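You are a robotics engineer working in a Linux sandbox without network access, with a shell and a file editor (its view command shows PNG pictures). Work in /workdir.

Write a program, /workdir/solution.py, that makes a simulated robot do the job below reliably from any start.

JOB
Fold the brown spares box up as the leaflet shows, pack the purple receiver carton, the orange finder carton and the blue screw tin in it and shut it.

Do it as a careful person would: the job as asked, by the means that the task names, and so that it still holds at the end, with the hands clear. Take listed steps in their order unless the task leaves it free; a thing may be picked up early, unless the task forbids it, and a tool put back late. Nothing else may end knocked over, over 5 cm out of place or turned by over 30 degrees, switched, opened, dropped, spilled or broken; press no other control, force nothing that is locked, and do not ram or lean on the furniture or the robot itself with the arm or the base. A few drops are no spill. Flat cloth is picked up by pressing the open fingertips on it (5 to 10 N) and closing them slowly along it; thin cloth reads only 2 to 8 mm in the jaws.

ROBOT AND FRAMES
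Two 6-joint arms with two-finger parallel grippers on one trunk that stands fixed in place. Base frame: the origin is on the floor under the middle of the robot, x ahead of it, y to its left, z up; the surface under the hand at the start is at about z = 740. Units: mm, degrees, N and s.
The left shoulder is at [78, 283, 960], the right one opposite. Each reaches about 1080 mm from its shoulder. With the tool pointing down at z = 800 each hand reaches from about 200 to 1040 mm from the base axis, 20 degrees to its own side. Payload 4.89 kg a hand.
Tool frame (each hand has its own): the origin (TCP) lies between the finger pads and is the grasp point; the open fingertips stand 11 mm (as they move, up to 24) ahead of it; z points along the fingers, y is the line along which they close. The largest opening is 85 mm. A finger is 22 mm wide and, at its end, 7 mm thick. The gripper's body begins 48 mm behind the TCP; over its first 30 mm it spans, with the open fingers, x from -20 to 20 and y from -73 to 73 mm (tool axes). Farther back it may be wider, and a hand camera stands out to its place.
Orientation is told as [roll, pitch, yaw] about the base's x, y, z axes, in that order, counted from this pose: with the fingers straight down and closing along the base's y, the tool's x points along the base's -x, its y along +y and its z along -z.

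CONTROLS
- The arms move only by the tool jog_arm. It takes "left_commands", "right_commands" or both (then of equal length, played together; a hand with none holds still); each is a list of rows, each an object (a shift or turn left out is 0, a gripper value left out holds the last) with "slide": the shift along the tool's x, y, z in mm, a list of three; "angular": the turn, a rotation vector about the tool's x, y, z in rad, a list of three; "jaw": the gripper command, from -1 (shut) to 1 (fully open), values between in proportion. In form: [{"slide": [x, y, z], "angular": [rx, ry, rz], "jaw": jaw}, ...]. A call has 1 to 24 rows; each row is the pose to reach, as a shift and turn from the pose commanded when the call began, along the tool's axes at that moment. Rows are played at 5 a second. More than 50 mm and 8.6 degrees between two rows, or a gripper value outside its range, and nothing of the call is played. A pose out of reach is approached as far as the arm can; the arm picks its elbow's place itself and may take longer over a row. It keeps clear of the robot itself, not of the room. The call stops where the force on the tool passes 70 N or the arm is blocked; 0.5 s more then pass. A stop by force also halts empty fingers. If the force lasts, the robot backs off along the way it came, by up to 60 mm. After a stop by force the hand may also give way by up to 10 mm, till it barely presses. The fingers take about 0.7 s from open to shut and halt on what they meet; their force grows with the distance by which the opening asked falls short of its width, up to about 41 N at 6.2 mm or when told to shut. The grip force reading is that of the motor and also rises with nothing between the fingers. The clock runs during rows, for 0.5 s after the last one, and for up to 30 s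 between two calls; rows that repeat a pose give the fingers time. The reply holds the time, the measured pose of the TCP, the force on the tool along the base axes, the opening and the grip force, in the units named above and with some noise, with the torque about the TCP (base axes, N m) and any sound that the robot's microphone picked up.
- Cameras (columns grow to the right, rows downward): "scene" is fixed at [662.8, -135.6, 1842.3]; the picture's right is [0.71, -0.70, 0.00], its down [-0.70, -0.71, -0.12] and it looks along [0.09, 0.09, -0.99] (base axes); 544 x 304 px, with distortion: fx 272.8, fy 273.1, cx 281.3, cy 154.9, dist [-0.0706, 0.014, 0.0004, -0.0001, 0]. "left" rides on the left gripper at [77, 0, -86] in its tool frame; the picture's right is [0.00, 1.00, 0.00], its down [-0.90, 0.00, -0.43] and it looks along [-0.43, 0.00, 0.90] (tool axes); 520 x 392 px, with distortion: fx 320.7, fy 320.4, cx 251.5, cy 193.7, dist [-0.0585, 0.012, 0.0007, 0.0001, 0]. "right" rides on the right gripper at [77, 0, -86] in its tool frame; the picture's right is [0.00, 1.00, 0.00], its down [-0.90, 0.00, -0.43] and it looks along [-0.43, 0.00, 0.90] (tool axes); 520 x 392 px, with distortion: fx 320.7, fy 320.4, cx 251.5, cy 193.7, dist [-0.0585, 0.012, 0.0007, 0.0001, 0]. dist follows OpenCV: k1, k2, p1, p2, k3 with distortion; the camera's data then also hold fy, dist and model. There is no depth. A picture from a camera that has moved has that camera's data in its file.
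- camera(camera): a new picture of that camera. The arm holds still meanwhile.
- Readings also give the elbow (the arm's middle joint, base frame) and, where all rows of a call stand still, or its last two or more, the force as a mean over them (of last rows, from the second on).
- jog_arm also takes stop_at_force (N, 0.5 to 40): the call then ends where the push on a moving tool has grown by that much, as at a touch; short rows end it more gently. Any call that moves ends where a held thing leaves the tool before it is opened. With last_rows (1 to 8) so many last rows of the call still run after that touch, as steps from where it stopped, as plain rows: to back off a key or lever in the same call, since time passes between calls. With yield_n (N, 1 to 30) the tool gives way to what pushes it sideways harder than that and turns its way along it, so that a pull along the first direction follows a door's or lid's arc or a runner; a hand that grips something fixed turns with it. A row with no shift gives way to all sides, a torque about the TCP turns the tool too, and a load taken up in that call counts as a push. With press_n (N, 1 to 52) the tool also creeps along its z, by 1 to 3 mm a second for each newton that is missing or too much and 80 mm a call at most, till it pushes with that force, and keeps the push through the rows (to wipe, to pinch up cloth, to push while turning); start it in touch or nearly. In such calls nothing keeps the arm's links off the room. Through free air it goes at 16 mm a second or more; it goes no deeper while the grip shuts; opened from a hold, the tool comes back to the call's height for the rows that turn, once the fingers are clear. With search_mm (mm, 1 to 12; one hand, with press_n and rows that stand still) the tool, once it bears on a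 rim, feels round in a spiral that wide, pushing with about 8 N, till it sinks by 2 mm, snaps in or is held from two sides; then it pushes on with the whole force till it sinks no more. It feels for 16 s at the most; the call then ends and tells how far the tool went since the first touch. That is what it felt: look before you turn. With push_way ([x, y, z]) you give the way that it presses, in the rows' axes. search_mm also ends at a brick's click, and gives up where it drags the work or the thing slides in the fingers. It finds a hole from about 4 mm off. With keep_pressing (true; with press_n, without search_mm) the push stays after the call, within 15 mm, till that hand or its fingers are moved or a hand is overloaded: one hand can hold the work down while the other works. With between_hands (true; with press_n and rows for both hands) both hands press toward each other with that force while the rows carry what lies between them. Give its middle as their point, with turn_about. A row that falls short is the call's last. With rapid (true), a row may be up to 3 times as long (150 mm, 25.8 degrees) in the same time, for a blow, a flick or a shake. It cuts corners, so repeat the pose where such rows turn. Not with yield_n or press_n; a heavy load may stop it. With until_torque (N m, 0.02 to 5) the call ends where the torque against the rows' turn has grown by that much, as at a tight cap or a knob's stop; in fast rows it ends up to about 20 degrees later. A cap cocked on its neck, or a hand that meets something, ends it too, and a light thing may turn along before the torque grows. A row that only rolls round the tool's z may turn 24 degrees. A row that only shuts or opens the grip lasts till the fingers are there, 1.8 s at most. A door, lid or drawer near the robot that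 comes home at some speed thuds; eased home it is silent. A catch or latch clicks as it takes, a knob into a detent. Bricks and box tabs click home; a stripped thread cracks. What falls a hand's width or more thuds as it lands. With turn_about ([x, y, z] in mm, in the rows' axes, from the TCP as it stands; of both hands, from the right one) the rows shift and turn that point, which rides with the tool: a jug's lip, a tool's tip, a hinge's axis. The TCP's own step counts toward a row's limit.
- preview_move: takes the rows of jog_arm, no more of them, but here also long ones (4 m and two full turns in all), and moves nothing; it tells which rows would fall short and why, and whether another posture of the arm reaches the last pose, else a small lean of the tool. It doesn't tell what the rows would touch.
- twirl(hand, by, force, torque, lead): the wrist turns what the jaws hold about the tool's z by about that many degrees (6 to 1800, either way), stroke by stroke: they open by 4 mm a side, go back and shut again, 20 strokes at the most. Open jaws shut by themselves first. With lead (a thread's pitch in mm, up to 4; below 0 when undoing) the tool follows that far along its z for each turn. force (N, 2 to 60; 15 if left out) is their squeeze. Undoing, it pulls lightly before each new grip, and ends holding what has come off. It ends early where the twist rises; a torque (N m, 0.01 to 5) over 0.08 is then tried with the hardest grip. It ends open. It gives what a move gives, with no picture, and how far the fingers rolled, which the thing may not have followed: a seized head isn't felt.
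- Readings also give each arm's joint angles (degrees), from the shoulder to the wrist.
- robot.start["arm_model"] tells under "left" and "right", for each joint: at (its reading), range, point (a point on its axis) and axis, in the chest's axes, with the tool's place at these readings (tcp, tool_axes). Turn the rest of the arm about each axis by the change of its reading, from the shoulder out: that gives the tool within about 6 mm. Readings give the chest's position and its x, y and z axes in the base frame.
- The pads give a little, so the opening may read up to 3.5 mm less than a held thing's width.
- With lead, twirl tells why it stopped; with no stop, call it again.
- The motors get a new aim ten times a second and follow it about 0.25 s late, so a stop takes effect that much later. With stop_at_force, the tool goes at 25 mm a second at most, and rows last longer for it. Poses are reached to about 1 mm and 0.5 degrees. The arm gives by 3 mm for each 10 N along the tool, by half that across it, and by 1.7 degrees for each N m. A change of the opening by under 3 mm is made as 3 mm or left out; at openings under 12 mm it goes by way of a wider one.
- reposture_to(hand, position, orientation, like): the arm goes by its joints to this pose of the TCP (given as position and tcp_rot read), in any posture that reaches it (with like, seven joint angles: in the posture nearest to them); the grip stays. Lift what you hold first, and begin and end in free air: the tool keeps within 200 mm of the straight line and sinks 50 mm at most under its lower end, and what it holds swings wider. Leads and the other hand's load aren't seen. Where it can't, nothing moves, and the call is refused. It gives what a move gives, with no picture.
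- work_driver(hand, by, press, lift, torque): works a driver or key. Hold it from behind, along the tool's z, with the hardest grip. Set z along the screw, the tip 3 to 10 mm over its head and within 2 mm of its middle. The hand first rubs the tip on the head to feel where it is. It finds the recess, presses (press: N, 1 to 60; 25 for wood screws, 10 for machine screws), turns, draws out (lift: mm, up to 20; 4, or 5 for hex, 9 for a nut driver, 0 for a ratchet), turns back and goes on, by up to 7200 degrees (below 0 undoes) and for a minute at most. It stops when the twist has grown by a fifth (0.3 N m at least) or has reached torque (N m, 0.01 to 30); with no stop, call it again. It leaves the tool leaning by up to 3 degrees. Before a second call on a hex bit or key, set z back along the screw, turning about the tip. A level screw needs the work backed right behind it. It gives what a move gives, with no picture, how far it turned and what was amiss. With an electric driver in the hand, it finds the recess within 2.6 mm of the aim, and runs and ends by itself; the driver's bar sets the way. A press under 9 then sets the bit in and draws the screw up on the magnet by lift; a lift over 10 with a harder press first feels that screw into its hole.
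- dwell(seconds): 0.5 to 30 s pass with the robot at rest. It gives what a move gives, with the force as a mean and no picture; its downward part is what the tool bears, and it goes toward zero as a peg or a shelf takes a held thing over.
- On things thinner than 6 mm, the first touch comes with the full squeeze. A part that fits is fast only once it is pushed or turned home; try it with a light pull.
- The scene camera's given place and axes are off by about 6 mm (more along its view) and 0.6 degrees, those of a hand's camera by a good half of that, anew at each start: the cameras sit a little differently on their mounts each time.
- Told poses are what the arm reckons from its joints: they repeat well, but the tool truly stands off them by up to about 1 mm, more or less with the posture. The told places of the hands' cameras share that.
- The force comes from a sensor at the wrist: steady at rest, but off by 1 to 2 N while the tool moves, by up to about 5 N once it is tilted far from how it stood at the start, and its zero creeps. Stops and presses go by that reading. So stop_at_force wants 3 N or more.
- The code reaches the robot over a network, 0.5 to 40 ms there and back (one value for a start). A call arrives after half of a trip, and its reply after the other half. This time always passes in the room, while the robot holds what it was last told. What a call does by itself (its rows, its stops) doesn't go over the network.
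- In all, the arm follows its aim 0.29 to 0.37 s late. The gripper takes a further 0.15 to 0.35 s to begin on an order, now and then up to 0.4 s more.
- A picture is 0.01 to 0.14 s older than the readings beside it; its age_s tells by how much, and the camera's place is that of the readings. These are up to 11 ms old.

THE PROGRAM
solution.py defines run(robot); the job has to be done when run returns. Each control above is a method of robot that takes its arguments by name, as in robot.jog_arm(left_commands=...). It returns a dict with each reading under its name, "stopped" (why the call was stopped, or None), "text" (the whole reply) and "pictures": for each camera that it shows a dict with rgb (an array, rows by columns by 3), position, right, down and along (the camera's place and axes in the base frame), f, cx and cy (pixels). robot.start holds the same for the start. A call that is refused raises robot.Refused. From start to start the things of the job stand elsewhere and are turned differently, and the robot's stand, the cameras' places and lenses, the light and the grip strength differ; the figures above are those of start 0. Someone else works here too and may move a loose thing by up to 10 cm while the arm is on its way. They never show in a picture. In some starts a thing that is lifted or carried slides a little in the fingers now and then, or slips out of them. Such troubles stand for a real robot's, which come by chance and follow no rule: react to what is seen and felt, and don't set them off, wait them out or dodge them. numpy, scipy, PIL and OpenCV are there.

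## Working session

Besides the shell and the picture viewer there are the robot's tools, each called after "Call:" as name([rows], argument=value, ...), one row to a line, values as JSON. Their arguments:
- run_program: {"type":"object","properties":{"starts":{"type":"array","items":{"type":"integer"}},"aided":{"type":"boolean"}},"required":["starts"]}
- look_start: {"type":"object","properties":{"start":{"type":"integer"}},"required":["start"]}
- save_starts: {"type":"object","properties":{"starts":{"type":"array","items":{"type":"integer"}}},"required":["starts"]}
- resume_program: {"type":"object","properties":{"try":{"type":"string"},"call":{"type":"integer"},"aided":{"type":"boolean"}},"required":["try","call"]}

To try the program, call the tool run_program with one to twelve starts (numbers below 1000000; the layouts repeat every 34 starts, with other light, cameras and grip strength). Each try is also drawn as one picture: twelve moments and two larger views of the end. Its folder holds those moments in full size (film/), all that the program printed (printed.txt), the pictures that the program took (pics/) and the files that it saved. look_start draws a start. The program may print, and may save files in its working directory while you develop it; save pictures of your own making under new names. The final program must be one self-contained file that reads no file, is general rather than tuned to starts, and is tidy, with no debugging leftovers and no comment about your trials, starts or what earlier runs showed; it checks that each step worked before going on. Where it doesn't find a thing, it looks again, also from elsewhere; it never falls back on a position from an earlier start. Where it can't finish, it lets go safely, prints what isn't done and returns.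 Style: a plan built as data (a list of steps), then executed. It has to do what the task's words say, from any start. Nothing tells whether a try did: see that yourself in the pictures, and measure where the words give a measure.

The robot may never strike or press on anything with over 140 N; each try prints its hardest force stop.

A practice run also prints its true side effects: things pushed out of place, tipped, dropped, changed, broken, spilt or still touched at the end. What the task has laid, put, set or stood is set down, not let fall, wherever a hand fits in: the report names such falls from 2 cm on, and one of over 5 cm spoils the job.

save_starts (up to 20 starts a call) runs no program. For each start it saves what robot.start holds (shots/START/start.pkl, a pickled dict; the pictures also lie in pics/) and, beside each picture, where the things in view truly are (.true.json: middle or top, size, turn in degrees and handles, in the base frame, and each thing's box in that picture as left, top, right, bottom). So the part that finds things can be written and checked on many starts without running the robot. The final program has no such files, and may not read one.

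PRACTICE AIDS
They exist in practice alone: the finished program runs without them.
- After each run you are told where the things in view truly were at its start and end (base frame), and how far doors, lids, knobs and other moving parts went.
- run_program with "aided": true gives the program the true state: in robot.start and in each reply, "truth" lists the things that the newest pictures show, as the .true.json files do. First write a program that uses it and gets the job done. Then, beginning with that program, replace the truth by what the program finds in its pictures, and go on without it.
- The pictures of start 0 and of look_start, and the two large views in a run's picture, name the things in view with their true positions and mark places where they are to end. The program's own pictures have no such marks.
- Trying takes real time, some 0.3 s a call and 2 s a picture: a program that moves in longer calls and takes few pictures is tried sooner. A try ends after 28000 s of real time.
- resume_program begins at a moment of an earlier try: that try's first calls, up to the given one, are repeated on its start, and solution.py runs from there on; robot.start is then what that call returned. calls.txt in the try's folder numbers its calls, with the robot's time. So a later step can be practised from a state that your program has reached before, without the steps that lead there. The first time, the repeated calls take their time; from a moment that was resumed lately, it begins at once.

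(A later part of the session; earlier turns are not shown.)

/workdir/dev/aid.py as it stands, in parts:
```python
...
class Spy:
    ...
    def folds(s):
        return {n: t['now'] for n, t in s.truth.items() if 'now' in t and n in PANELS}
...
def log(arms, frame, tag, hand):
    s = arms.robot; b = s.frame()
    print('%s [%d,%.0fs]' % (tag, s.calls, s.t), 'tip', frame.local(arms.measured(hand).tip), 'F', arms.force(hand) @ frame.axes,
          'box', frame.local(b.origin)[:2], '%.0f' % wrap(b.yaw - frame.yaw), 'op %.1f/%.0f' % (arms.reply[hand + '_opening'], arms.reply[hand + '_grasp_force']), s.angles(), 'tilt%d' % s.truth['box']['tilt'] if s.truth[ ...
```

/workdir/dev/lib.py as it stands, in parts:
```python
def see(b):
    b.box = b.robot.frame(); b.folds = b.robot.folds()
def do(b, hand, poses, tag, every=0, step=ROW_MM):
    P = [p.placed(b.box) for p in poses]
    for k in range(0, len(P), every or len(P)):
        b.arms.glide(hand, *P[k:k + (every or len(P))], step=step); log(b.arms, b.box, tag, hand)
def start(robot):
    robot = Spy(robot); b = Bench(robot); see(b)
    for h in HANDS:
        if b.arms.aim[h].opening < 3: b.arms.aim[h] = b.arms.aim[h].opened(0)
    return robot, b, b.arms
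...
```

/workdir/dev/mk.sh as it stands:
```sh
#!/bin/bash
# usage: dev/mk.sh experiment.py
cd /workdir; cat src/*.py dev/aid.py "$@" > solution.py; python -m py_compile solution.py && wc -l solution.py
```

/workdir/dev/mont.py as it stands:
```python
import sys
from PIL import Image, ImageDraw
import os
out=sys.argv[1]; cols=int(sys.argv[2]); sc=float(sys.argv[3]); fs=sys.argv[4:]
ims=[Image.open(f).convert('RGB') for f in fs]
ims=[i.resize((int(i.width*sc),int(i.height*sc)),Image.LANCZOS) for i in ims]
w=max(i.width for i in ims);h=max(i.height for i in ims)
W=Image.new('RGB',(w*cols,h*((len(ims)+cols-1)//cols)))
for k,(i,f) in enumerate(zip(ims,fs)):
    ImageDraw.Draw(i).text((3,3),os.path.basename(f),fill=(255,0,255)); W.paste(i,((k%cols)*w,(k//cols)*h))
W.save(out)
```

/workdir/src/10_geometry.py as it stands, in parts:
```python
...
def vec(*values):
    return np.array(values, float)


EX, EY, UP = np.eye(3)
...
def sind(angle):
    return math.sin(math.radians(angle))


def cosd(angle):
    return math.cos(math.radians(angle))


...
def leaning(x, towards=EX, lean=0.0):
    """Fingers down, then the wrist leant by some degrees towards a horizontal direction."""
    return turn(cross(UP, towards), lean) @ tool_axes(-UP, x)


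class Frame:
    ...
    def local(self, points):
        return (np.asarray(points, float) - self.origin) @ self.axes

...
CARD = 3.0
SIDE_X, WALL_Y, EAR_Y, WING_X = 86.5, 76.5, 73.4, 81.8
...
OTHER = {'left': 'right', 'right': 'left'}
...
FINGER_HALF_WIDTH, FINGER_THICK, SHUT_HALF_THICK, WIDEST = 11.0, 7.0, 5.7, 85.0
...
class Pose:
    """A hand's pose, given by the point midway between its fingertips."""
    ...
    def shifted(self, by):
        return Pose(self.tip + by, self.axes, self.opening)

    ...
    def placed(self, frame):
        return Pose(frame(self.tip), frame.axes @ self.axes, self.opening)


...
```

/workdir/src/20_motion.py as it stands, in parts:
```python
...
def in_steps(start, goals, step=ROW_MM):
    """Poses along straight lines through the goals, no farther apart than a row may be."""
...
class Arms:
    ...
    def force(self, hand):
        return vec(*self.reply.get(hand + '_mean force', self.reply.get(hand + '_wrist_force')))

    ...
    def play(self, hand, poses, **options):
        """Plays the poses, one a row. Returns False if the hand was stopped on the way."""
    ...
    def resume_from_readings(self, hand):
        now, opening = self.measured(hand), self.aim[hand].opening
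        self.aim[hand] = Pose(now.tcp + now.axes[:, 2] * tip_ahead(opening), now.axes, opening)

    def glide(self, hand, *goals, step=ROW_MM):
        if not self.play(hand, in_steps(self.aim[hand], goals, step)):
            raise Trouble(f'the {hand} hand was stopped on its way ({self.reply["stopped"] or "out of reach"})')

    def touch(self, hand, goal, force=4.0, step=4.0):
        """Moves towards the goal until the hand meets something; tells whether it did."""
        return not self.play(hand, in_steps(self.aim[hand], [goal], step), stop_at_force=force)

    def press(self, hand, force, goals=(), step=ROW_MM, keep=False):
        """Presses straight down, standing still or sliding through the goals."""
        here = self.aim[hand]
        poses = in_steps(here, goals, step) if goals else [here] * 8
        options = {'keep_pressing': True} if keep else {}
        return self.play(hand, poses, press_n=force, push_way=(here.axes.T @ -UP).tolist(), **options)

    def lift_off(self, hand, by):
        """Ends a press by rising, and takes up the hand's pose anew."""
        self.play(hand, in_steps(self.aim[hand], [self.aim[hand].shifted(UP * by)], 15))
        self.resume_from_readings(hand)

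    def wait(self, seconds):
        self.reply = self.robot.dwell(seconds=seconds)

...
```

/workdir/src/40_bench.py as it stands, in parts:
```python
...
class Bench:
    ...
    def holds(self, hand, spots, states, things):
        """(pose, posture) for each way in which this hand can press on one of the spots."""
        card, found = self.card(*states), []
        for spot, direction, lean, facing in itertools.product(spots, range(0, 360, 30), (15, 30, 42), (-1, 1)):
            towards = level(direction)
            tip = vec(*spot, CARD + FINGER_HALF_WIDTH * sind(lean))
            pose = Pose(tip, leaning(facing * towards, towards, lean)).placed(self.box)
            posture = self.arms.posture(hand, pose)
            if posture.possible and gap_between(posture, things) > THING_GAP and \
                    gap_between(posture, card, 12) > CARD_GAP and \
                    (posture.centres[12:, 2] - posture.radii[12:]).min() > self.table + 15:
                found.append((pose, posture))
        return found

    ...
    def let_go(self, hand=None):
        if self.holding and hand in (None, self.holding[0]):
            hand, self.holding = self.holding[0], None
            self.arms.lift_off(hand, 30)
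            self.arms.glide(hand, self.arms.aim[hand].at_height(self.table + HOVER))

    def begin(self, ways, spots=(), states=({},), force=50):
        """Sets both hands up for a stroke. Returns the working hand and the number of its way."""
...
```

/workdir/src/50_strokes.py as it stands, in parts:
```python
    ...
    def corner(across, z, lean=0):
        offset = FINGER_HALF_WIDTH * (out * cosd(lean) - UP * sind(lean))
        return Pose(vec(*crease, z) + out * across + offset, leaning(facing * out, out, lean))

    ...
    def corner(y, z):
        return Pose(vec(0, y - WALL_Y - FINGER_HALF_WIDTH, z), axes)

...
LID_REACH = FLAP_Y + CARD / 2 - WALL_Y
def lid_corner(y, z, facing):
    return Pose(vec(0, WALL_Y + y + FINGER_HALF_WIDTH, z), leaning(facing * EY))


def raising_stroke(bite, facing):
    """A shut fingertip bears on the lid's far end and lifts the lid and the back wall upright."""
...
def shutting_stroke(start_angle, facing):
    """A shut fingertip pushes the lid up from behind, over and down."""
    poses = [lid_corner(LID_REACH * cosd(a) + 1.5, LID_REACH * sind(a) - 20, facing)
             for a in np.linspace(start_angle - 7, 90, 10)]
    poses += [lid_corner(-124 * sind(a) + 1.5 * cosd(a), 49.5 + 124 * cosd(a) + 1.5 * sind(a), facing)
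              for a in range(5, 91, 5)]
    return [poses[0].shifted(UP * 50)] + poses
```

Call:
resume_program(try="029_start19", call=162, aided=true)

```text
start 19: the program ran to its end; ended at 473 s after 46 calls; force stops 0; side effects: none; picture: runs/031_start19/film.png
truly, at the start (base frame, mm): brown spares box middle [778.0, 56.0, 741.0], turned 178.0 degrees; purple receiver carton middle [867.0, 408.0, 749.0], turned 27.0 degrees; brown spares box inside top [778.0, 54.0, 743.0], turned 178.0 degrees; orange finder carton middle [685.0, 304.0, 749.0], turned 140.0 degrees; blue screw tin middle [878.0, -311.0, 749.0], turned 46.0 degrees; brown spares box right lid wing middle [672.0, -140.0, 741.0], turned to 0.0 degrees (shut 90.0, open 0.0); brown spares box right back ear middle [665.0, -41.0, 741.0], turned to 0.0 degrees (shut 90.0, open 0.0); brown spares box lid middle [772.0, -140.0, 741.0], turned to 0.0 degrees (shut 90.0, open 0.0); brown spares box right side middle [668.0, 59.0, 741.0], turned to 0.0 degrees (shut 90.0, open 0.0); brown spares box back wall middle [775.0, -45.0, 741.0], turned to -0.0 degrees (shut 90.0, open 0.0); brown spares box lid flap middle [769.0, -231.0, 741.0], turned to 0.0 degrees (shut 90.0, open 0.0); brown spares box right front ear middle [671.0, 162.0, 741.0], turned to -0.0 degrees (shut 90.0, open 0.0); brown spares box inner wall middle [783.0, 211.0, 741.0], turned to 0.0 degrees (shut 90.0, open 0.0); brown spares box left lid wing middle [872.0, -147.0, 741.0], turned to 0.0 degrees (shut 90.0, open 0.0)
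truly, at the end (base frame, mm): brown spares box middle [766.0, 38.0, 741.0], turned 178.0 degrees; brown spares box inside top [766.0, 36.0, 743.0], turned 178.0 degrees; orange finder carton middle [685.0, 304.0, 749.0], turned 140.0 degrees; blue screw tin middle [878.0, -311.0, 749.0], turned 46.0 degrees; brown spares box wall top middle [768.0, 111.0, 789.0], turned to 94.0 degrees (shut 90.0, open 0.0); brown spares box inner wall middle [768.0, 107.0, 765.0], turned to 85.1 degrees (shut 90.0, open 0.0); brown spares box left side middle [852.0, 35.0, 766.0], turned to 90.2 degrees (shut 90.0, open 0.0); brown spares box right side middle [679.0, 40.0, 766.0], turned to 90.3 degrees (shut 90.0, open 0.0); brown spares box left back ear middle [823.0, -40.0, 765.0], turned to 84.5 degrees (shut 90.0, open 0.0); brown spares box right back ear middle [704.0, -36.0, 765.0], turned to 85.3 degrees (shut 90.0, open 0.0); brown spares box back wall middle [763.0, -63.0, 741.0], turned to -0.0 degrees (shut 90.0, open 0.0); brown spares box lid flap middle [758.0, -225.0, 761.0], turned to 103.2 degrees (shut 90.0, open 0.0); brown spares box right lid wing middle [679.0, -159.0, 760.0], turned to 94.4 degrees (shut 90.0, open 0.0); brown spares box left lid wing middle [839.0, -164.0, 759.0], turned to 100.9 degrees (shut 90.0, open 0.0); brown spares box lid middle [760.0, -159.0, 741.0], turned to 0.0 degrees (shut 90.0, open 0.0); leaflet middle [1124.0, -1.0, 873.0], turned -99.0 degrees
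truly, parts that move: brown spares box right lid wing turns from 90 (shut) to 0 (open) degrees: 0 at the start, 0 to 160.3 on the way, 94.4 at the end; brown spares box right back ear turns from 90 (shut) to 0 (open) degrees: 0 at the start, 0 to 85.3 on the way, 85.3 at the end; brown spares box lid turns from 90 (shut) to 0 (open) degrees: 0 at the start, 0 to 0.1 on the way, 0 at the end; brown spares box right side turns from 90 (shut) to 0 (open) degrees: 0 at the start, 0 to 90.4 on the way, 90.3 at the end; brown spares box back wall turns from 90 (shut) to 0 (open) degrees: -0 at the start, -0.1 to -0 on the way, -0 at the end; brown spares box lid flap turns from 90 (shut) to 0 (open) degrees: 0 at the start, 0 to 103.2 on the way, 103.2 at the end; brown spares box right front ear turns from 90 (shut) to 0 (open) degrees: -0 at the start, -0 to -0 on the way, -0 at the end; brown spares box inner wall turns from 90 (shut) to 0 (open) degrees: 0 at the start, 0 to 85.1 on the way, 85.1 at the end
2.9/19 flap=103 lbe=84 lw=101 rbe=85 rw=1 
off [8,394s] tip [86.7  0.5 80.1] F [-0.2 -0.2 -0.8] box [1. 1.] 0 op 30.0/0 flap=103 lbe=84 lw=101 rbe=85 rw=1 
table True [15,407s] tip [141.2 204.7   0.2] F [0.1 0.6 0.7] box [0. 0.] 0 op 0.0/18 flap=103 lbe=84 lw=101 rbe=85 rw=1 
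start [16,408s] tip [139.5 205.3   0.2] F [ 0.1 -0.1  0.2] box [0. 0.] 0 op 0.0/17 flap=103 lbe=84 lw=101 rbe=85 rw=1 
edge True [17,409s] tip [133.1 205.1   0.4] F [0.7 0.1 0.2] box [0. 0.] 0 op 0.0/18 flap=103 lbe=84 lw=101 rbe=85 rw=1 
edge 122.06139719568083
lift [18,410s] tip [129.6 206.    4.2] F [13.1  2.   0. ] box [-2.  -0.1] 0 op 0.0/14 flap=103 lbe=84 lw=101 rbe=85 rw=6 
lift [19,411s] tip [128.6 206.2  10.4] F [13.6  2.9 -1.7] box [-2.  -0.1] 0 op 0.0/14 flap=103 lbe=84 lw=101 rbe=85 rw=15 
push [20,415s] tip [ 62.5 204.8  11.3] F [0.4 0.9 4.4] box [-2.  -0.1] 0 op 0.0/14 flap=103 lbe=84 lw=101 rbe=85 rw=160 
back [22,423s] tip [102.1 205.5  80.3] F [-0.1  0.2 -0.3] box [-2.  -0.1] 0 op 0.0/18 flap=103 lbe=84 lw=101 rbe=85 rw=94 
table True [32,444s] tip [ -0.5 287.7   0.3] F [-0.   0.2  0.3] box [0. 0.] 0 op 0.0/18 flap=103 lbe=84 lw=101 rbe=85 rw=94 
start [33,445s] tip [ -0.3 287.6   0.5] F [0.1 0.1 0.3] box [0. 0.] 0 op 0.0/17 flap=103 lbe=84 lw=101 rbe=85 rw=94 
edge True [34,446s] tip [ -0.5 281.9   0.3] F [ 0.3  0.  -0.1] box [-1. -0.] 0 op 0.0/18 flap=103 lbe=84 lw=101 rbe=85 rw=94 
edge 270.9386576486995
lift [35,448s] tip [  0.5 278.7  16.2] F [ 0.1  0.2 -0.4] box [-1. -0.] 0 op 0.0/17 flap=103 lbe=84 lw=101 rbe=85 rw=94 
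lift [36,449s] tip [  0.3 276.1  36.1] F [-0.2  0.5 -0.3] box [-1. -0.] 0 op 0.0/17 flap=103 lbe=84 lw=101 rbe=85 rw=94 
lift [37,451s] tip [  0.1 251.5 102.3] F [-0.   0.4 -0.1] box [-1. -0.] 0 op 0.0/18 flap=103 lbe=84 lw=101 rbe=85 rw=94 
lift [38,453s] tip [  0.6 205.  149.2] F [-0.   0.4 -0.3] box [-1. -0.] 0 op 0.0/17 flap=103 lbe=84 lw=101 rbe=85 rw=94 
lift [39,455s] tip [  0.2 142.6 172.5] F [ 0.1  0.3 -0.3] box [-1. -0.] 0 op 0.0/18 flap=103 lbe=84 lw=101 rbe=85 rw=94 
lift [40,457s] tip [  0.4  72.7 172.3] F [0.1 0.4 0.1] box [-1. -0.] 0 op 0.0/18 flap=103 lbe=84 lw=101 rbe=85 rw=94 
lift [41,458s] tip [  0.9  62.8 168.9] F [0.4 0.8 0.3] box [-1. -0.] 0 op 0.0/17 flap=103 lbe=84 lw=101 rbe=85 rw=94 
wait [42,468s] tip [  0.8  62.9 169.1] F [0.2 0.6 0.4] box [-1. -0.] 0 op 0.0/17 flap=103 lbe=84 lw=101 rbe=85 rw=94 
back [43,470s] tip [ -0.3 252.1 191.7] F [-0.3  0.3 -0.4] box [-1. -0.] 0 op 0.0/18 flap=103 lbe=84 lw=101 rbe=85 rw=94
```

```bash
cd /workdir; sed -n '183,200p' runs/031_start19/calls.txt | cut -c1-150; cat > dev/e6.py <<'EOF'
def bite(b, hand, p, out, force):
    a = b.arms; P = p.placed(b.box); o = b.box.axes @ out
    a.glide(hand, P.shifted(UP * 5)); t = a.touch(hand, P.shifted(UP * -3), 3); log(a, b.box, 'table %s' % t, hand)
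    a.glide(hand, P)
    t = a.touch(hand, P.shifted(-o * 14), 4, 2); log(a, b.box, 'edge %s' % t, hand)
    for _ in range(6):
        f = a.force(hand) @ o
        if f > 0.75 * force: break
        a.play(hand, [a.aim[hand].shifted(-o * min(2.5, (force - f) / 3))] * 2); log(a, b.box, 'bite', hand)
    return b.box.local(a.aim[hand].tip) @ out - FINGER_HALF_WIDTH
def run(robot):
    robot, b, a = start(robot); robot.only = ('wing', 'flap', 'lid', 'back'); robot.camera(camera='scene'); see(b)
    ways = [raising_stroke(5, f) for f in (1, -1)]
    hand, k = b.begin(ways, [(x, y) for x in (0, -30, 30) for y in (0, -20)], [{}, {'back': 90, 'lid': 10}]); see(b)
    w = ways[k]; e = bite(b, hand, w[1], EY, 6); print('edge', e)
    w = raising_stroke(WALL_Y + LID_REACH - e, 1 - 2 * k)
    do(b, hand, w[3:7], 'lift', every=2)
    do(b, hand, w[7:], 'lift', every=5)
    a.wait(10); log(a, b.box, 'wait', hand)
    do(b, hand, [w[j] for j in range(-2, -20, -3)] + [w[-19].shifted(vec(0, 25, 0)), w[-19].shifted(vec(0, 25, 60))], 'back'); see(b)
    b.let_go(); robot.camera(camera='scene'); see(b)
EOF
dev/mk.sh dev/lib.py dev/e6.py
```

```text
183 421.5 s dwell
184 423.3 s jog_arm
185 424.6 s jog_arm
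186 425.6 s jog_arm
187 431.0 s jog_arm
188 433.5 s jog_arm
189 434.5 s jog_arm
190 435.8 s jog_arm
191 438.1 s jog_arm
192 441.7 s jog_arm
193 442.7 s jog_arm
194 444.1 s jog_arm
195 444.9 s jog_arm
196 446.5 s jog_arm
197 447.5 s jog_arm
198 448.6 s jog_arm
199 450.6 s jog_arm
200 452.6 s jog_arm
729 solution.py
```

Call:
resume_program(try="031_start19", call=184, aided=true)

```text
start 19: the program ran to its end; ended at 474 s after 26 calls; force stops 0; side effects: none; picture: runs/032_start19/film.png
truly, at the start (base frame, mm): brown spares box middle [778.0, 56.0, 741.0], turned 178.0 degrees; purple receiver carton middle [867.0, 408.0, 749.0], turned 27.0 degrees; brown spares box inside top [778.0, 54.0, 743.0], turned 178.0 degrees; orange finder carton middle [685.0, 304.0, 749.0], turned 140.0 degrees; blue screw tin middle [878.0, -311.0, 749.0], turned 46.0 degrees; brown spares box right lid wing middle [672.0, -140.0, 741.0], turned to 0.0 degrees (shut 90.0, open 0.0); brown spares box right back ear middle [665.0, -41.0, 741.0], turned to 0.0 degrees (shut 90.0, open 0.0); brown spares box lid middle [772.0, -140.0, 741.0], turned to 0.0 degrees (shut 90.0, open 0.0); brown spares box right side middle [668.0, 59.0, 741.0], turned to 0.0 degrees (shut 90.0, open 0.0); brown spares box back wall middle [775.0, -45.0, 741.0], turned to -0.0 degrees (shut 90.0, open 0.0); brown spares box lid flap middle [769.0, -231.0, 741.0], turned to 0.0 degrees (shut 90.0, open 0.0); brown spares box right front ear middle [671.0, 162.0, 741.0], turned to -0.0 degrees (shut 90.0, open 0.0); brown spares box inner wall middle [783.0, 211.0, 741.0], turned to 0.0 degrees (shut 90.0, open 0.0); brown spares box left lid wing middle [872.0, -147.0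, 741.0], turned to 0.0 degrees (shut 90.0, open 0.0)
truly, at the end (base frame, mm): brown spares box middle [767.0, 38.0, 741.0], turned 179.0 degrees; purple receiver carton middle [867.0, 408.0, 749.0], turned 27.0 degrees; brown spares box inside top [767.0, 36.0, 743.0], turned 179.0 degrees; orange finder carton middle [685.0, 304.0, 749.0], turned 140.0 degrees; blue screw tin middle [878.0, -311.0, 749.0], turned 46.0 degrees; brown spares box wall top middle [768.0, 111.0, 789.0], turned to 94.0 degrees (shut 90.0, open 0.0); brown spares box inner wall middle [768.0, 107.0, 765.0], turned to 85.1 degrees (shut 90.0, open 0.0); brown spares box right side middle [680.0, 40.0, 766.0], turned to 90.3 degrees (shut 90.0, open 0.0); brown spares box left side middle [853.0, 36.0, 766.0], turned to 90.2 degrees (shut 90.0, open 0.0); brown spares box right back ear middle [706.0, -36.0, 765.0], turned to 85.3 degrees (shut 90.0, open 0.0); brown spares box left back ear middle [825.0, -40.0, 765.0], turned to 84.5 degrees (shut 90.0, open 0.0); brown spares box back wall middle [764.0, -63.0, 743.0], turned to 4.4 degrees (shut 90.0, open 0.0); brown spares box lid flap middle [761.0, -224.0, 774.0], turned to 102.9 degrees (shut 90.0, open 0.0); brown spares box right lid wing middle [682.0, -158.0, 769.0], turned to 94.4 degrees (shut 90.0, open 0.0); brown spares box left lid wing middle [841.0, -162.0, 768.0], turned to 100.9 degrees (shut 90.0, open 0.0); brown spares box lid middle [762.0, -158.0, 750.0], turned to -0.3 degrees (shut 90.0, open 0.0)
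truly, parts that move: brown spares box right lid wing turns from 90 (shut) to 0 (open) degrees: 0 at the start, 0 to 160.3 on the way, 94.4 at the end; brown spares box right back ear turns from 90 (shut) to 0 (open) degrees: 0 at the start, 0 to 85.3 on the way, 85.3 at the end; brown spares box lid turns from 90 (shut) to 0 (open) degrees: 0 at the start, -0.4 to 13 on the way, -0.3 at the end; brown spares box right side turns from 90 (shut) to 0 (open) degrees: 0 at the start, 0 to 90.4 on the way, 90.3 at the end; brown spares box back wall turns from 90 (shut) to 0 (open) degrees: -0 at the start, -0.1 to 16.1 on the way, 4.4 at the end; brown spares box lid flap turns from 90 (shut) to 0 (open) degrees: 0 at the start, 0 to 103.2 on the way, 102.9 at the end; brown spares box right front ear turns from 90 (shut) to 0 (open) degrees: -0 at the start, -0 to -0 on the way, -0 at the end; brown spares box inner wall turns from 90 (shut) to 0 (open) degrees: 0 at the start, 0 to 85.1 on the way, 85.1 at the end
table True [9,442s] tip [  0.4 287.4   0.1] F [-0.1 -0.2  0.2] box [0. 0.] 0 op 0.0/18 flap=103 lbe=84 lw=101 rbe=85 rw=94 
edge True [11,445s] tip [ -0.1 279.6   0.6] F [-0.1  1.6  0.1] box [0. 0.] 0 op 0.0/14 flap=103 lbe=84 lw=101 rbe=85 rw=94 
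bite [12,446s] tip [ -0.  279.4   0.8] F [-0.6  3.5  0.1] box [0. 0.] 0 op 0.0/14 flap=103 lbe=84 lw=101 rbe=85 rw=94 
bite [13,447s] tip [ -0.2 279.4   0.6] F [2.4 6.8 0.2] box [0. 0.] 0 op 0.0/14 flap=103 lbe=84 lw=101 rbe=85 rw=94 
edge 266.26147001029835
lift [14,448s] tip [ -0.3 278.4  16.1] F [-0.9  4.9 -0.3] box [0. 0.] 0 op 0.0/14 back=2 flap=103 lbe=84 lw=101 lid=3 rbe=85 rw=94 
lift [15,449s] tip [ -0.1 275.5  36.1] F [-1.   4.7  0.6] box [0. 0.] 0 op 0.0/14 back=6 flap=103 lbe=84 lw=101 lid=6 rbe=85 rw=94 
lift [16,451s] tip [  0.3 258.9  84.3] F [ 0.3  1.5 -0.7] box [0. 0.] 0 op 0.0/14 back=16 flap=103 lbe=84 lw=101 lid=13 rbe=85 rw=94 
lift [17,452s] tip [  0.5 231.1 126.1] F [-0.1  0.4 -0.3] box [0. 0.] 0 op 0.0/18 back=4 flap=103 lbe=84 lw=101 rbe=85 rw=94 
lift [18,454s] tip [  0.5 194.5 153.2] F [ 0.2  0.8 -0.2] box [0. 0.] 0 op 0.0/18 back=4 flap=103 lbe=84 lw=101 rbe=85 rw=94 
lift [19,456s] tip [  0.5 150.6 170. ] F [-0.4  0.5  0.2] box [-1. -0.] 0 op 0.0/18 back=4 flap=103 lbe=84 lw=101 rbe=85 rw=94 
lift [20,457s] tip [  0.8 102.5 174.4] F [-0.   0.3  0.2] box [-1. -0.] 0 op 0.0/18 back=4 flap=103 lbe=84 lw=101 rbe=85 rw=94 
lift [21,459s] tip [  1.   62.3 168.7] F [0.2 0.1 0.6] box [-1. -0.] 0 op 0.0/18 back=4 flap=103 lbe=84 lw=101 rbe=85 rw=94 
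wait [22,469s] tip [  1.   62.3 168.7] F [-0.   0.2  0.1] box [-1. -0.] 0 op 0.0/18 back=4 flap=103 lbe=84 lw=101 rbe=85 rw=94 
back [23,472s] tip [  0.1 250.4 192.1] F [-0.1  0.1 -0.2] box [-1. -0.] 0 op 0.0/18 back=4 flap=103 lbe=84 lw=101 rbe=85 rw=94
```

```bash
cd /workdir; cat > dev/e7.py <<'EOF'
def bite(b, hand, p, out, force):
    a = b.arms; P = p.placed(b.box); o = b.box.axes @ out
    a.glide(hand, P.shifted(UP * 5)); t = a.touch(hand, P.shifted(UP * -3), 3)
    a.glide(hand, P)
    t = a.touch(hand, P.shifted(-o * 14), 4, 2)
    for _ in range(6):
        f = a.force(hand) @ o
        if f > 0.75 * force: break
        a.play(hand, [a.aim[hand].shifted(-o * min(2.5, (force - f) / 3))] * 2)
    log(a, b.box, 'bite', hand)
    return b.box.local(a.aim[hand].tip) @ out - FINGER_HALF_WIDTH
def raising(reach, facing):
    poses = []
    for a in np.arange(2, 75, 3):
        r = reach - 0.18 * min(a, 50)
        poses.append(lid_corner(r * cosd(a) + 1.5 * sind(a), 1.0 + r * sind(a) - 1.5 * cosd(a) - max(0, a - 40) * 0.5, facing))
    z = poses[-1].tip[2]
    poses += [lid_corner(y, z - k, facing) for y, k in ((35, 0), (20, 0), (0, 0), (-20, 2), (-35, 5), (-50, 10), (-65, 18))]
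    return poses
def run(robot):
    robot, b, a = start(robot); robot.only = ('lid', 'back'); robot.camera(camera='scene'); see(b)
    ways = [raising_stroke(5, f)[:2] + raising(LID_REACH, f) for f in (1, -1)]
    hand, k = b.begin(ways, [(x, -73) for x in (0, -30, 30)], [{}, {'back': 90, 'lid': 30}], 20); see(b)
    w = ways[k]; e = bite(b, hand, w[1], EY, 6); print('edge', e)
    w = raising(e - WALL_Y, 1 - 2 * k)
    do(b, hand, w, 'lift', every=3)
    a.wait(10); log(a, b.box, 'wait', hand)
    z = w[-7].tip[2]
    do(b, hand, w[-2:-8:-1] + [w[-7].shifted(vec(0, 80, 0)), w[-7].shifted(vec(0, 80, 60))], 'back'); see(b)
    robot.camera(camera='scene'); a.wait(10);  log(a, b.box, 'wait', hand)
    do(b, hand, [w[-7].shifted(vec(0, 80, 0))] + w[-7:], 'again')
    s = shutting_stroke(90, 1 - 2 * k)[11:]
    do(b, hand, s[7:12], 'over', every=2)
    h = OTHER[hand]; b.holding = None; P = a.aim[h]
    a.play(h, in_steps(P, [P.shifted(b.box.axes @ vec(0, -8, 12)), P.shifted(b.box.axes @ vec(0, -60, 50))], 10)); a.resume_from_readings(h); log(a, b.box, 'free', hand)
    robot.only = ('lid', 'back', 'wing', 'flap')
    do(b, hand, s[12:], 'down', every=1); robot.camera(camera=h)
    for f in (10, 25):
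        a.press(hand, f); log(a, b.box, 'press', hand)
    a.lift_off(hand, 15); log(a, b.box, 'off', hand)
    a.lift_off(hand, 80); log(a, b.box, 'off', hand); robot.camera(camera=h)
    a.wait(10); log(a, b.box, 'wait', hand)
EOF
python - <<'EOF'
import re
p='/workdir/src/40_bench.py'; s=open(p).read()
s=s.replace("tip = vec(*spot, CARD + FINGER_HALF_WIDTH * sind(lean))","tip = vec(*spot, (51 if spot[1] == -73 else CARD) + FINGER_HALF_WIDTH * sind(lean))\n            if spot[1] == -73:\n                if direction != 270 or lean < 30: continue\n                tip = vec(spot[0], -73 + 9, 51 + FINGER_HALF_WIDTH * sind(lean))")
open(p,'w').write(s)
EOF
dev/mk.sh dev/lib.py dev/e7.py
```

```text
753 solution.py
```

```bash
cd /workdir; sed -i 's/s\[7:12\]/s[7:10]/; s/s\[12:\]/s[10:]/' dev/e7.py; dev/mk.sh dev/lib.py dev/e7.py
```

```text
753 solution.py
```

Call:
resume_program(try="031_start19", call=184, aided=true)

```text
start 19: the program crashed; ended at 434 s after 5 calls; force stops 0; side effects: pz box roll is still touched; picture: runs/033_start19/film.png
truly, at the start (base frame, mm): brown spares box middle [778.0, 56.0, 741.0], turned 178.0 degrees; purple receiver carton middle [867.0, 408.0, 749.0], turned 27.0 degrees; brown spares box inside top [778.0, 54.0, 743.0], turned 178.0 degrees; orange finder carton middle [685.0, 304.0, 749.0], turned 140.0 degrees; blue screw tin middle [878.0, -311.0, 749.0], turned 46.0 degrees; brown spares box right lid wing middle [672.0, -140.0, 741.0], turned to 0.0 degrees (shut 90.0, open 0.0); brown spares box right back ear middle [665.0, -41.0, 741.0], turned to 0.0 degrees (shut 90.0, open 0.0); brown spares box lid middle [772.0, -140.0, 741.0], turned to 0.0 degrees (shut 90.0, open 0.0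); brown spares box right side middle [668.0, 59.0, 741.0], turned to 0.0 degrees (shut 90.0, open 0.0); brown spares box back wall middle [775.0, -45.0, 741.0], turned to -0.0 degrees (shut 90.0, open 0.0); brown spares box lid flap middle [769.0, -231.0, 741.0], turned to 0.0 degrees (shut 90.0, open 0.0); brown spares box right front ear middle [671.0, 162.0, 741.0], turned to -0.0 degrees (shut 90.0, open 0.0); brown spares box inner wall middle [783.0, 211.0, 741.0], turned to 0.0 degrees (shut 90.0, open 0.0); brown spares box left lid wing middle [872.0, -147.0, 741.0], turned to 0.0 degrees (shut 90.0, open 0.0)
truly, at the end (base frame, mm): brown spares box middle [765.0, 61.0, 742.0], turned 178.0 degrees; purple receiver carton middle [867.0, 408.0, 749.0], turned 27.0 degrees; brown spares box inside top [765.0, 60.0, 743.0], turned 178.0 degrees; blue screw tin middle [878.0, -311.0, 749.0], turned 46.0 degrees; brown spares box wall top middle [769.0, 135.0, 789.0], turned to 94.0 degrees (shut 90.0, open 0.0); brown spares box inner wall middle [768.0, 131.0, 765.0], turned to 85.1 degrees (shut 90.0, open 0.0); brown spares box right lid wing middle [677.0, -135.0, 760.0], turned to 94.4 degrees (shut 90.0, open 0.0); brown spares box right side middle [679.0, 65.0, 766.0], turned to 90.3 degrees (shut 90.0, open 0.0); brown spares box left side middle [852.0, 58.0, 766.0], turned to 90.2 degrees (shut 90.0, open 0.0); brown spares box lid flap middle [754.0, -202.0, 761.0], turned to 103.1 degrees (shut 90.0, open 0.0); brown spares box right back ear middle [703.0, -12.0, 765.0], turned to 85.1 degrees (shut 90.0, open 0.0); brown spares box left back ear middle [822.0, -17.0, 765.0], turned to 84.3 degrees (shut 90.0, open 0.0); brown spares box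 lid middle [757.0, -135.0, 742.0], turned to 0.1 degrees (shut 90.0, open 0.0); brown spares box back wall middle [761.0, -39.0, 742.0], turned to -0.1 degrees (shut 90.0, open 0.0); brown spares box left lid wing middle [836.0, -141.0, 759.0], turned to 100.9 degrees (shut 90.0, open 0.0); leaflet middle [1124.0, -1.0, 873.0], turned -99.0 degrees
truly, parts that move: brown spares box right lid wing turns from 90 (shut) to 0 (open) degrees: 0 at the start, 0 to 94.4 on the way, 94.4 at the end; brown spares box right back ear turns from 90 (shut) to 0 (open) degrees: 0 at the start, 0 to 85.3 on the way, 85.1 at the end; brown spares box lid turns from 90 (shut) to 0 (open) degrees: 0 at the start, 0 to 0.1 on the way, 0.1 at the end; brown spares box right side turns from 90 (shut) to 0 (open) degrees: 0 at the start, 0 to 90.4 on the way, 90.3 at the end; brown spares box back wall turns from 90 (shut) to 0 (open) degrees: -0 at the start, -0.2 to -0 on the way, -0.1 at the end; brown spares box lid flap turns from 90 (shut) to 0 (open) degrees: 0 at the start, 0 to 103.2 on the way, 103.1 at the end; brown spares box right front ear turns from 90 (shut) to 0 (open) degrees: -0 at the start, -0 to -0 on the way, -0 at the end; brown spares box inner wall turns from 90 (shut) to 0 (open) degrees: 0 at the start, 0 to 85.1 on the way, 85.1 at the end
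Traceback (most recent call last):
  File "solution.py", line 734, in run
    hand, k = b.begin(ways, [(x, -73) for x in (0, -30, 30)], [{}, {'back': 90, 'lid': 30}], 20); see(b)
              ~~~~~~~^^^^^^^^^^^^^^^^^^^^^^^^^^^^^^^^^^^^^^^^^^^^^^^^^^^^^^^^^^^^^^^^^^^^^^^^^^^
  File "solution.py", line 541, in begin
    self.hold(OTHER[hand], hold, force)
    ~~~~~~~~~^^^^^^^^^^^^^^^^^^^^^^^^^^
  File "solution.py", line 527, in hold
    raise Trouble('the holding hand does not meet the box')
<run_path>.Trouble: the holding hand does not meet the box
```

```bash
cd /workdir; ls runs/033_start19/film; tail -6 runs/033_start19/calls.txt; python dev/mont.py /tmp/m1.png 2 1.0 $(ls runs/033_start19/film/*.png | tail -4)
```

```text
00_422s.png
01_422s.png
02_422s.png
03_423s.png
04_423s.png
05_423s.png
06_423s.png
07_423s.png
08_423s.png
09_434s.png
10_434s.png
11_434s.png
184 423.3 s jog_arm
185 423.4 s camera
186 428.8 s jog_arm
187 431.4 s jog_arm
188 432.4 s jog_arm
189 433.8 s jog_arm
```

View /tmp/m1.png

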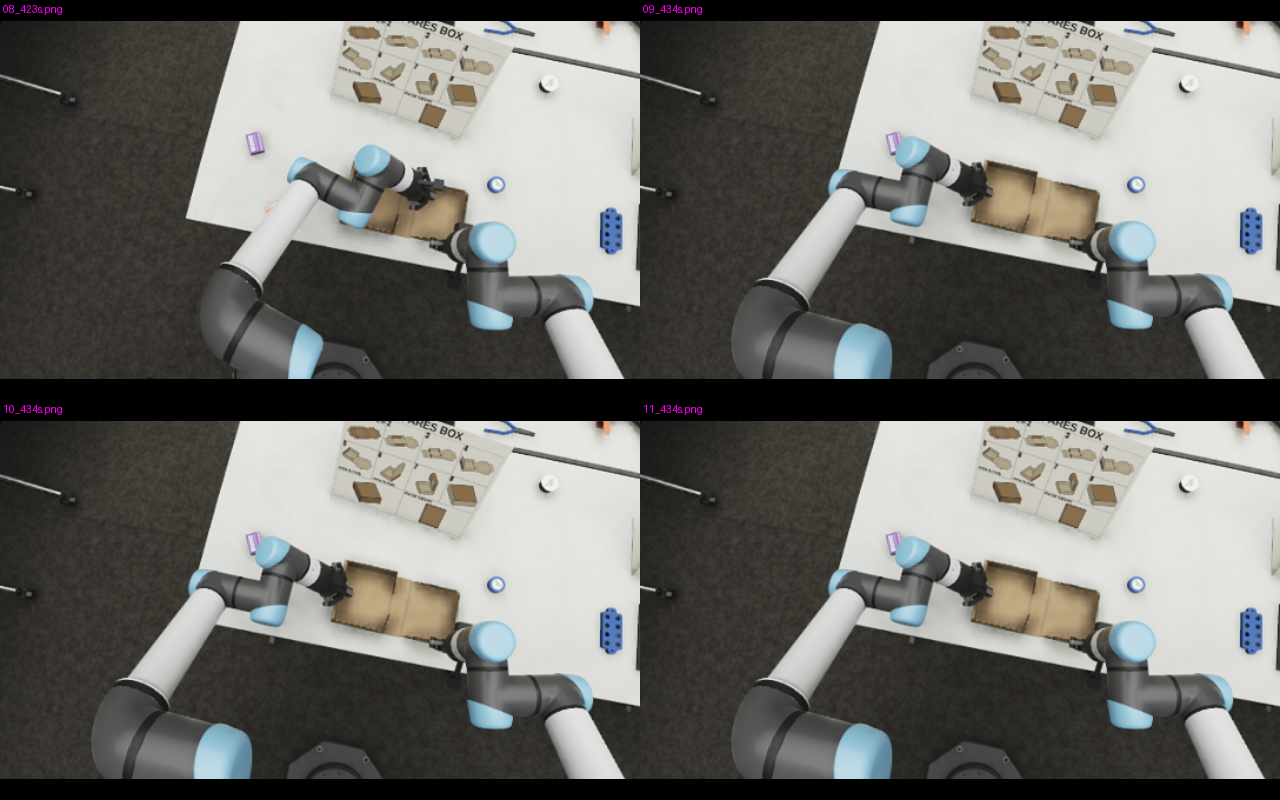

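```bash
cd /workdir; sed -i "s/robot.only = ('lid', 'back'); robot.camera/robot.only = ('lid', 'back'); a.lift_off('left', 30); a.lift_off('left', 50); robot.camera/" dev/e7.py; dev/mk.sh dev/lib.py dev/e7.py
```

```text
753 solution.py
```

Call:
resume_program(try="031_start19", call=184, aided=true)

```text
start 19: the program ran to its end; ended at 517 s after 49 calls; force stops 0; side effects: none; picture: runs/034_start19/film.png
truly, at the start (base frame, mm): brown spares box middle [778.0, 56.0, 741.0], turned 178.0 degrees; purple receiver carton middle [867.0, 408.0, 749.0], turned 27.0 degrees; brown spares box inside top [778.0, 54.0, 743.0], turned 178.0 degrees; orange finder carton middle [685.0, 304.0, 749.0], turned 140.0 degrees; blue screw tin middle [878.0, -311.0, 749.0], turned 46.0 degrees; brown spares box right lid wing middle [672.0, -140.0, 741.0], turned to 0.0 degrees (shut 90.0, open 0.0); brown spares box right back ear middle [665.0, -41.0, 741.0], turned to 0.0 degrees (shut 90.0, open 0.0); brown spares box lid middle [772.0, -140.0, 741.0], turned to 0.0 degrees (shut 90.0, open 0.0); brown spares box right side middle [668.0, 59.0, 741.0], turned to 0.0 degrees (shut 90.0, open 0.0); brown spares box back wall middle [775.0, -45.0, 741.0], turned to -0.0 degrees (shut 90.0, open 0.0); brown spares box lid flap middle [769.0, -231.0, 741.0], turned to 0.0 degrees (shut 90.0, open 0.0); brown spares box right front ear middle [671.0, 162.0, 741.0], turned to -0.0 degrees (shut 90.0, open 0.0); brown spares box inner wall middle [783.0, 211.0, 741.0], turned to 0.0 degrees (shut 90.0, open 0.0); brown spares box left lid wing middle [872.0, -147.0, 741.0], turned to 0.0 degrees (shut 90.0, open 0.0)
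truly, at the end (base frame, mm): brown spares box middle [765.0, 43.0, 741.0], turned 178.0 degrees; brown spares box inside top [765.0, 41.0, 743.0], turned 178.0 degrees; orange finder carton middle [685.0, 304.0, 749.0], turned 140.0 degrees; blue screw tin middle [878.0, -311.0, 749.0], turned 46.0 degrees; brown spares box wall top middle [767.0, 117.0, 789.0], turned to 94.3 degrees (shut 90.0, open 0.0); brown spares box inner wall middle [767.0, 113.0, 765.0], turned to 84.8 degrees (shut 90.0, open 0.0); brown spares box front wall middle [767.0, 120.0, 766.0], turned to 89.4 degrees (shut 90.0, open 0.0); brown spares box left side middle [852.0, 41.0, 766.0], turned to 90.2 degrees (shut 90.0, open 0.0); brown spares box right side middle [679.0, 46.0, 766.0], turned to 90.3 degrees (shut 90.0, open 0.0); brown spares box left back ear middle [822.0, -34.0, 765.0], turned to 84.5 degrees (shut 90.0, open 0.0); brown spares box right back ear middle [704.0, -31.0, 765.0], turned to 85.2 degrees (shut 90.0, open 0.0); brown spares box back wall middle [762.0, -58.0, 741.0], turned to -0.0 degrees (shut 90.0, open 0.0); brown spares box lid middle [760.0, -147.0, 770.0], turned to 23.8 degrees (shut 90.0, open 0.0); brown spares box left lid wing middle [838.0, -145.0, 788.0], turned to 100.9 degrees (shut 90.0, open 0.0); brown spares box right lid wing middle [679.0, -140.0, 788.0], turned to 94.4 degrees (shut 90.0, open 0.0); brown spares box lid flap middle [758.0, -200.0, 815.0], turned to 103.0 degrees (shut 90.0, open 0.0)
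truly, parts that move: brown spares box right lid wing turns from 90 (shut) to 0 (open) degrees: 0 at the start, 0 to 94.4 on the way, 94.4 at the end; brown spares box right back ear turns from 90 (shut) to 0 (open) degrees: 0 at the start, 0 to 85.3 on the way, 85.2 at the end; brown spares box lid turns from 90 (shut) to 0 (open) degrees: 0 at the start, 0 to 72.3 on the way, 23.8 at the end; brown spares box right side turns from 90 (shut) to 0 (open) degrees: 0 at the start, 0 to 90.4 on the way, 90.3 at the end; brown spares box back wall turns from 90 (shut) to 0 (open) degrees: -0 at the start, -1.1 to 11.6 on the way, -0 at the end; brown spares box lid flap turns from 90 (shut) to 0 (open) degrees: 0 at the start, 0 to 103.2 on the way, 103 at the end; brown spares box right front ear turns from 90 (shut) to 0 (open) degrees: -0 at the start, -0 to -0 on the way, -0 at the end; brown spares box inner wall turns from 90 (shut) to 0 (open) degrees: 0 at the start, 0 to 84.8 on the way, 84.8 at the end
be=85 
wait [27,473s] tip [  0.4  22.2 137.1] F [-0.2  0.3  0.1] box [-0.9 -2. ] 0 op 0.0/17 lbe=84 lid=25 rbe=85 
back [28,476s] tip [ -0.3 202.8 216.1] F [ 0.3  0.3 -0.3] box [-0.9 -2. ] 0 op 0.0/18 lbe=84 lid=25 rbe=85 
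wait [30,486s] tip [  0.2 204.4 216.4] F [ 0.1 -0.  -0.4] box [0. 0.] 0 op 0.0/18 lbe=84 lid=25 rbe=85 
again [31,489s] tip [ -0.   22.6 137.7] F [0.2 0.5 0.3] box [0. 0.] 0 op 0.0/17 lbe=84 lid=25 rbe=85 
over [32,490s] tip [  0.3   0.9 137.4] F [ 0.  -0.2  0. ] box [0. 0.] 0 op 0.0/17 lbe=84 lid=25 rbe=85 
over [33,491s] tip [  0.4  -6.5 128.8] F [0.2 0.2 0. ] box [0. 0.] 0 op 0.0/17 lbe=84 lid=25 rbe=85 
free [34,493s] tip [ -0.   -6.6 128.5] F [0.  0.  0.1] box [ 1.1 -4. ] 0 op 0.0/18 back=-1 lbe=84 lid=24 rbe=85 
down [35,494s] tip [  0.  -13.3 120.5] F [0.3 0.2 0.3] box [ 1.1 -4. ] 0 op 0.0/17 back=-1 flap=103 lbe=84 lw=101 lid=24 rbe=85 rw=94 
down [36,495s] tip [  0.2 -18.9 110.8] F [ 0.1  0.4 -0.2] box [ 1.1 -4. ] 0 op 0.0/17 back=-1 flap=103 lbe=84 lw=101 lid=24 rbe=85 rw=94 
down [37,496s] tip [ -0.2 -24.3 101.6] F [0.2 0.  0. ] box [ 1.1 -4. ] 0 op 0.0/18 back=-1 flap=103 lbe=84 lw=101 lid=24 rbe=85 rw=94 
down [38,496s] tip [ -0.4 -28.7  92.6] F [-0.1  0.3  0.4] box [ 1.1 -4. ] 0 op 0.0/18 back=-1 flap=103 lbe=84 lw=101 lid=24 rbe=85 rw=94 
down [39,497s] tip [ -0.3 -32.1  81.9] F [-0.   0.1 -0.1] box [ 1.1 -4. ] 0 op 0.0/18 back=-1 flap=103 lbe=84 lw=101 lid=24 rbe=85 rw=94 
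down [40,498s] tip [ -0.2 -33.9  71. ] F [-0.4 -0.3  0.3] box [ 1.1 -4. ] 0 op 0.0/17 back=-1 flap=103 lbe=84 lw=101 lid=24 rbe=85 rw=94 
down [41,499s] tip [  0.3 -36.   60.6] F [ 0.4 -0.1  0.3] box [ 1.1 -4. ] 0 op 0.0/18 back=-1 flap=103 lbe=84 lw=101 lid=24 rbe=85 rw=94 
down [42,500s] tip [ -0.  -36.1  50.2] F [ 0.3 -0.2  0.3] box [ 1.1 -4. ] 0 op 0.0/18 back=-1 flap=103 lbe=84 lw=101 lid=24 rbe=85 rw=94 
press [44,502s] tip [  0.3 -35.8  16.7] F [-0.1  0.1  0.2] box [ 1.1 -4. ] 0 op 0.0/18 back=-1 flap=103 lbe=84 lw=101 lid=24 rbe=85 rw=94 
press [45,504s] tip [  0.1 -36.    2.2] F [ 4.2  3.  15.3] box [ 1.1 -4. ] 0 op 0.0/14 flap=103 lbe=84 lw=101 lid=24 rbe=85 rw=94 
off [46,505s] tip [  0.3 -35.7   3.7] F [0.4 0.1 0.1] box [ 1.1 -4. ] 0 op 0.0/17 flap=103 lbe=84 lw=101 lid=24 rbe=85 rw=94 
off [47,507s] tip [  0.2 -35.8  84.4] F [ 0.2 -0.3 -0.4] box [ 1.1 -4. ] 0 op 0.0/17 flap=103 lbe=84 lw=101 lid=24 rbe=85 rw=94 
wait [49,518s] tip [  0.2 -35.8  84.1] F [ 0.2  0.  -0.3] box [ 1.1 -4. ] 0 op 0.0/17 flap=103 lbe=84 lw=101 lid=24 rbe=85 rw=94
```

```bash
cd /workdir; head -14 runs/034_start19/printed.txt
```

```text
bite [15,449s] tip [ -0.1 278.1   0.7] F [ 0.6  5.8 -0.2] box [-1. -1.] 0 op 0.0/14 lbe=84 rbe=85 
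edge 265.12967456651296
lift [16,450s] tip [ -1.3 275.7  26. ] F [-0.4  6.9  0.4] box [-1. -1.] 0 op 0.0/14 back=4 lbe=84 lid=5 rbe=85 
lift [17,452s] tip [ -1.6 268.9  54.4] F [1.1 7.2 1.3] box [-1. -1.] 0 op 0.0/14 back=8 lbe=84 lid=11 rbe=85 
lift [18,453s] tip [ -1.3 256.5  81.1] F [1.3 6.9 2.6] box [-0.9 -2. ] 0 op 0.0/14 back=10 lbe=84 lid=21 rbe=85 
lift [19,454s] tip [ -1.  239.3 104.5] F [-1.1  4.5  1.5] box [-0.9 -2. ] 0 op 0.0/14 back=10 lbe=84 lid=32 rbe=85 
lift [20,455s] tip [ -0.8 218.8 123.6] F [0.8 3.  1.6] box [-0.9 -2. ] 0 op 0.0/14 back=10 lbe=84 lid=43 rbe=85 
lift [21,456s] tip [ -0.2 197.  137.1] F [-1.4  1.9  1.5] box [-0.9 -2. ] 0 op 0.0/14 back=10 lbe=84 lid=54 rbe=85 
lift [22,458s] tip [ -0.5 173.5 147.4] F [-0.1  1.4  0.1] box [-0.9 -2. ] 0 op 0.0/14 back=11 lbe=84 lid=63 rbe=85 
lift [23,459s] tip [ -0.2 147.3 153.8] F [-0.1  1.2  0.7] box [-0.9 -2. ] 0 op 0.0/14 back=12 lbe=84 lid=72 rbe=85 
lift [24,460s] tip [ -0.1 107.  155.5] F [-0.   0.3 -0.1] box [-0.9 -2. ] 0 op 0.0/18 lbe=84 lid=25 rbe=85 
lift [25,461s] tip [  0.4  52.  150.4] F [ 0.2  0.  -0.2] box [-0.9 -2. ] 0 op 0.0/17 lbe=84 lid=25 rbe=85 
lift [26,462s] tip [  0.3  22.  137.1] F [ 0.2 -0.3  0. ] box [-0.9 -2. ] 0 op 0.0/17 lbe=84 lid=25 rbe=85 
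wait [27,473s] tip [  0.4  22.2 137.1] F [-0.2  0.3  0.1] box [-0.9 -2. ] 0 op 0.0/17 lbe=84 lid=25 rbe=85 
```

```bash
cd /workdir; python - <<'EOF'
p='dev/e7.py'; s=open(p).read()
i=s.index('def raising('); j=s.index('def run(')
s=s[:i]+'''def corner(y, z, lean, facing):
    return Pose(vec(0, WALL_Y + y + 11 * cosd(lean), z - 11 * sind(lean)), leaning(facing * EY, EY, lean))
def raising(reach, facing):
    poses = []
    for a, deeper, lean in ((2, 0, 0), (4, 0.3, 8), (6, 0.6, 16), (8, 1, 24), (10, 2, 32), (12, 4, 38), (14, 8, 40), (17, 14, 40), (21, 20, 40), (27, 25, 40), (35, 28, 40),
                            (45, 32, 38), (55, 36, 32), (65, 42, 24), (75, 48, 16), (85, 54, 8), (95, 58, 0), (102, 60, 0)):
        r = reach - deeper
        poses.append(corner(r * cosd(a) + 1.5 * sind(a), 1.0 + r * sind(a) - 1.5 * cosd(a), lean, facing))
    return poses
'''+s[j:]
s=s.replace("do(b, hand, w, 'lift', every=3)","do(b, hand, w, 'lift', every=2, step=12)")
i=s.index("    z = w[-7]"); j=s.index("    s = shutting")
s=s[:i]+'''    assert robot.folds()['back'] > 60
    do(b, hand, w[-2:-10:-1], 'back'); see(b)
    robot.camera(camera='scene'); a.wait(10);  log(a, b.box, 'wait', hand)
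    do(b, hand, w[-8:], 'again')
'''+s[j:]
s=s.replace("s[7:10], 'over', every=2","s[4:10], 'over', every=3")
open(p,'w').write(s)
EOF
dev/mk.sh dev/lib.py dev/e7.py
```

```text
754 solution.py
```

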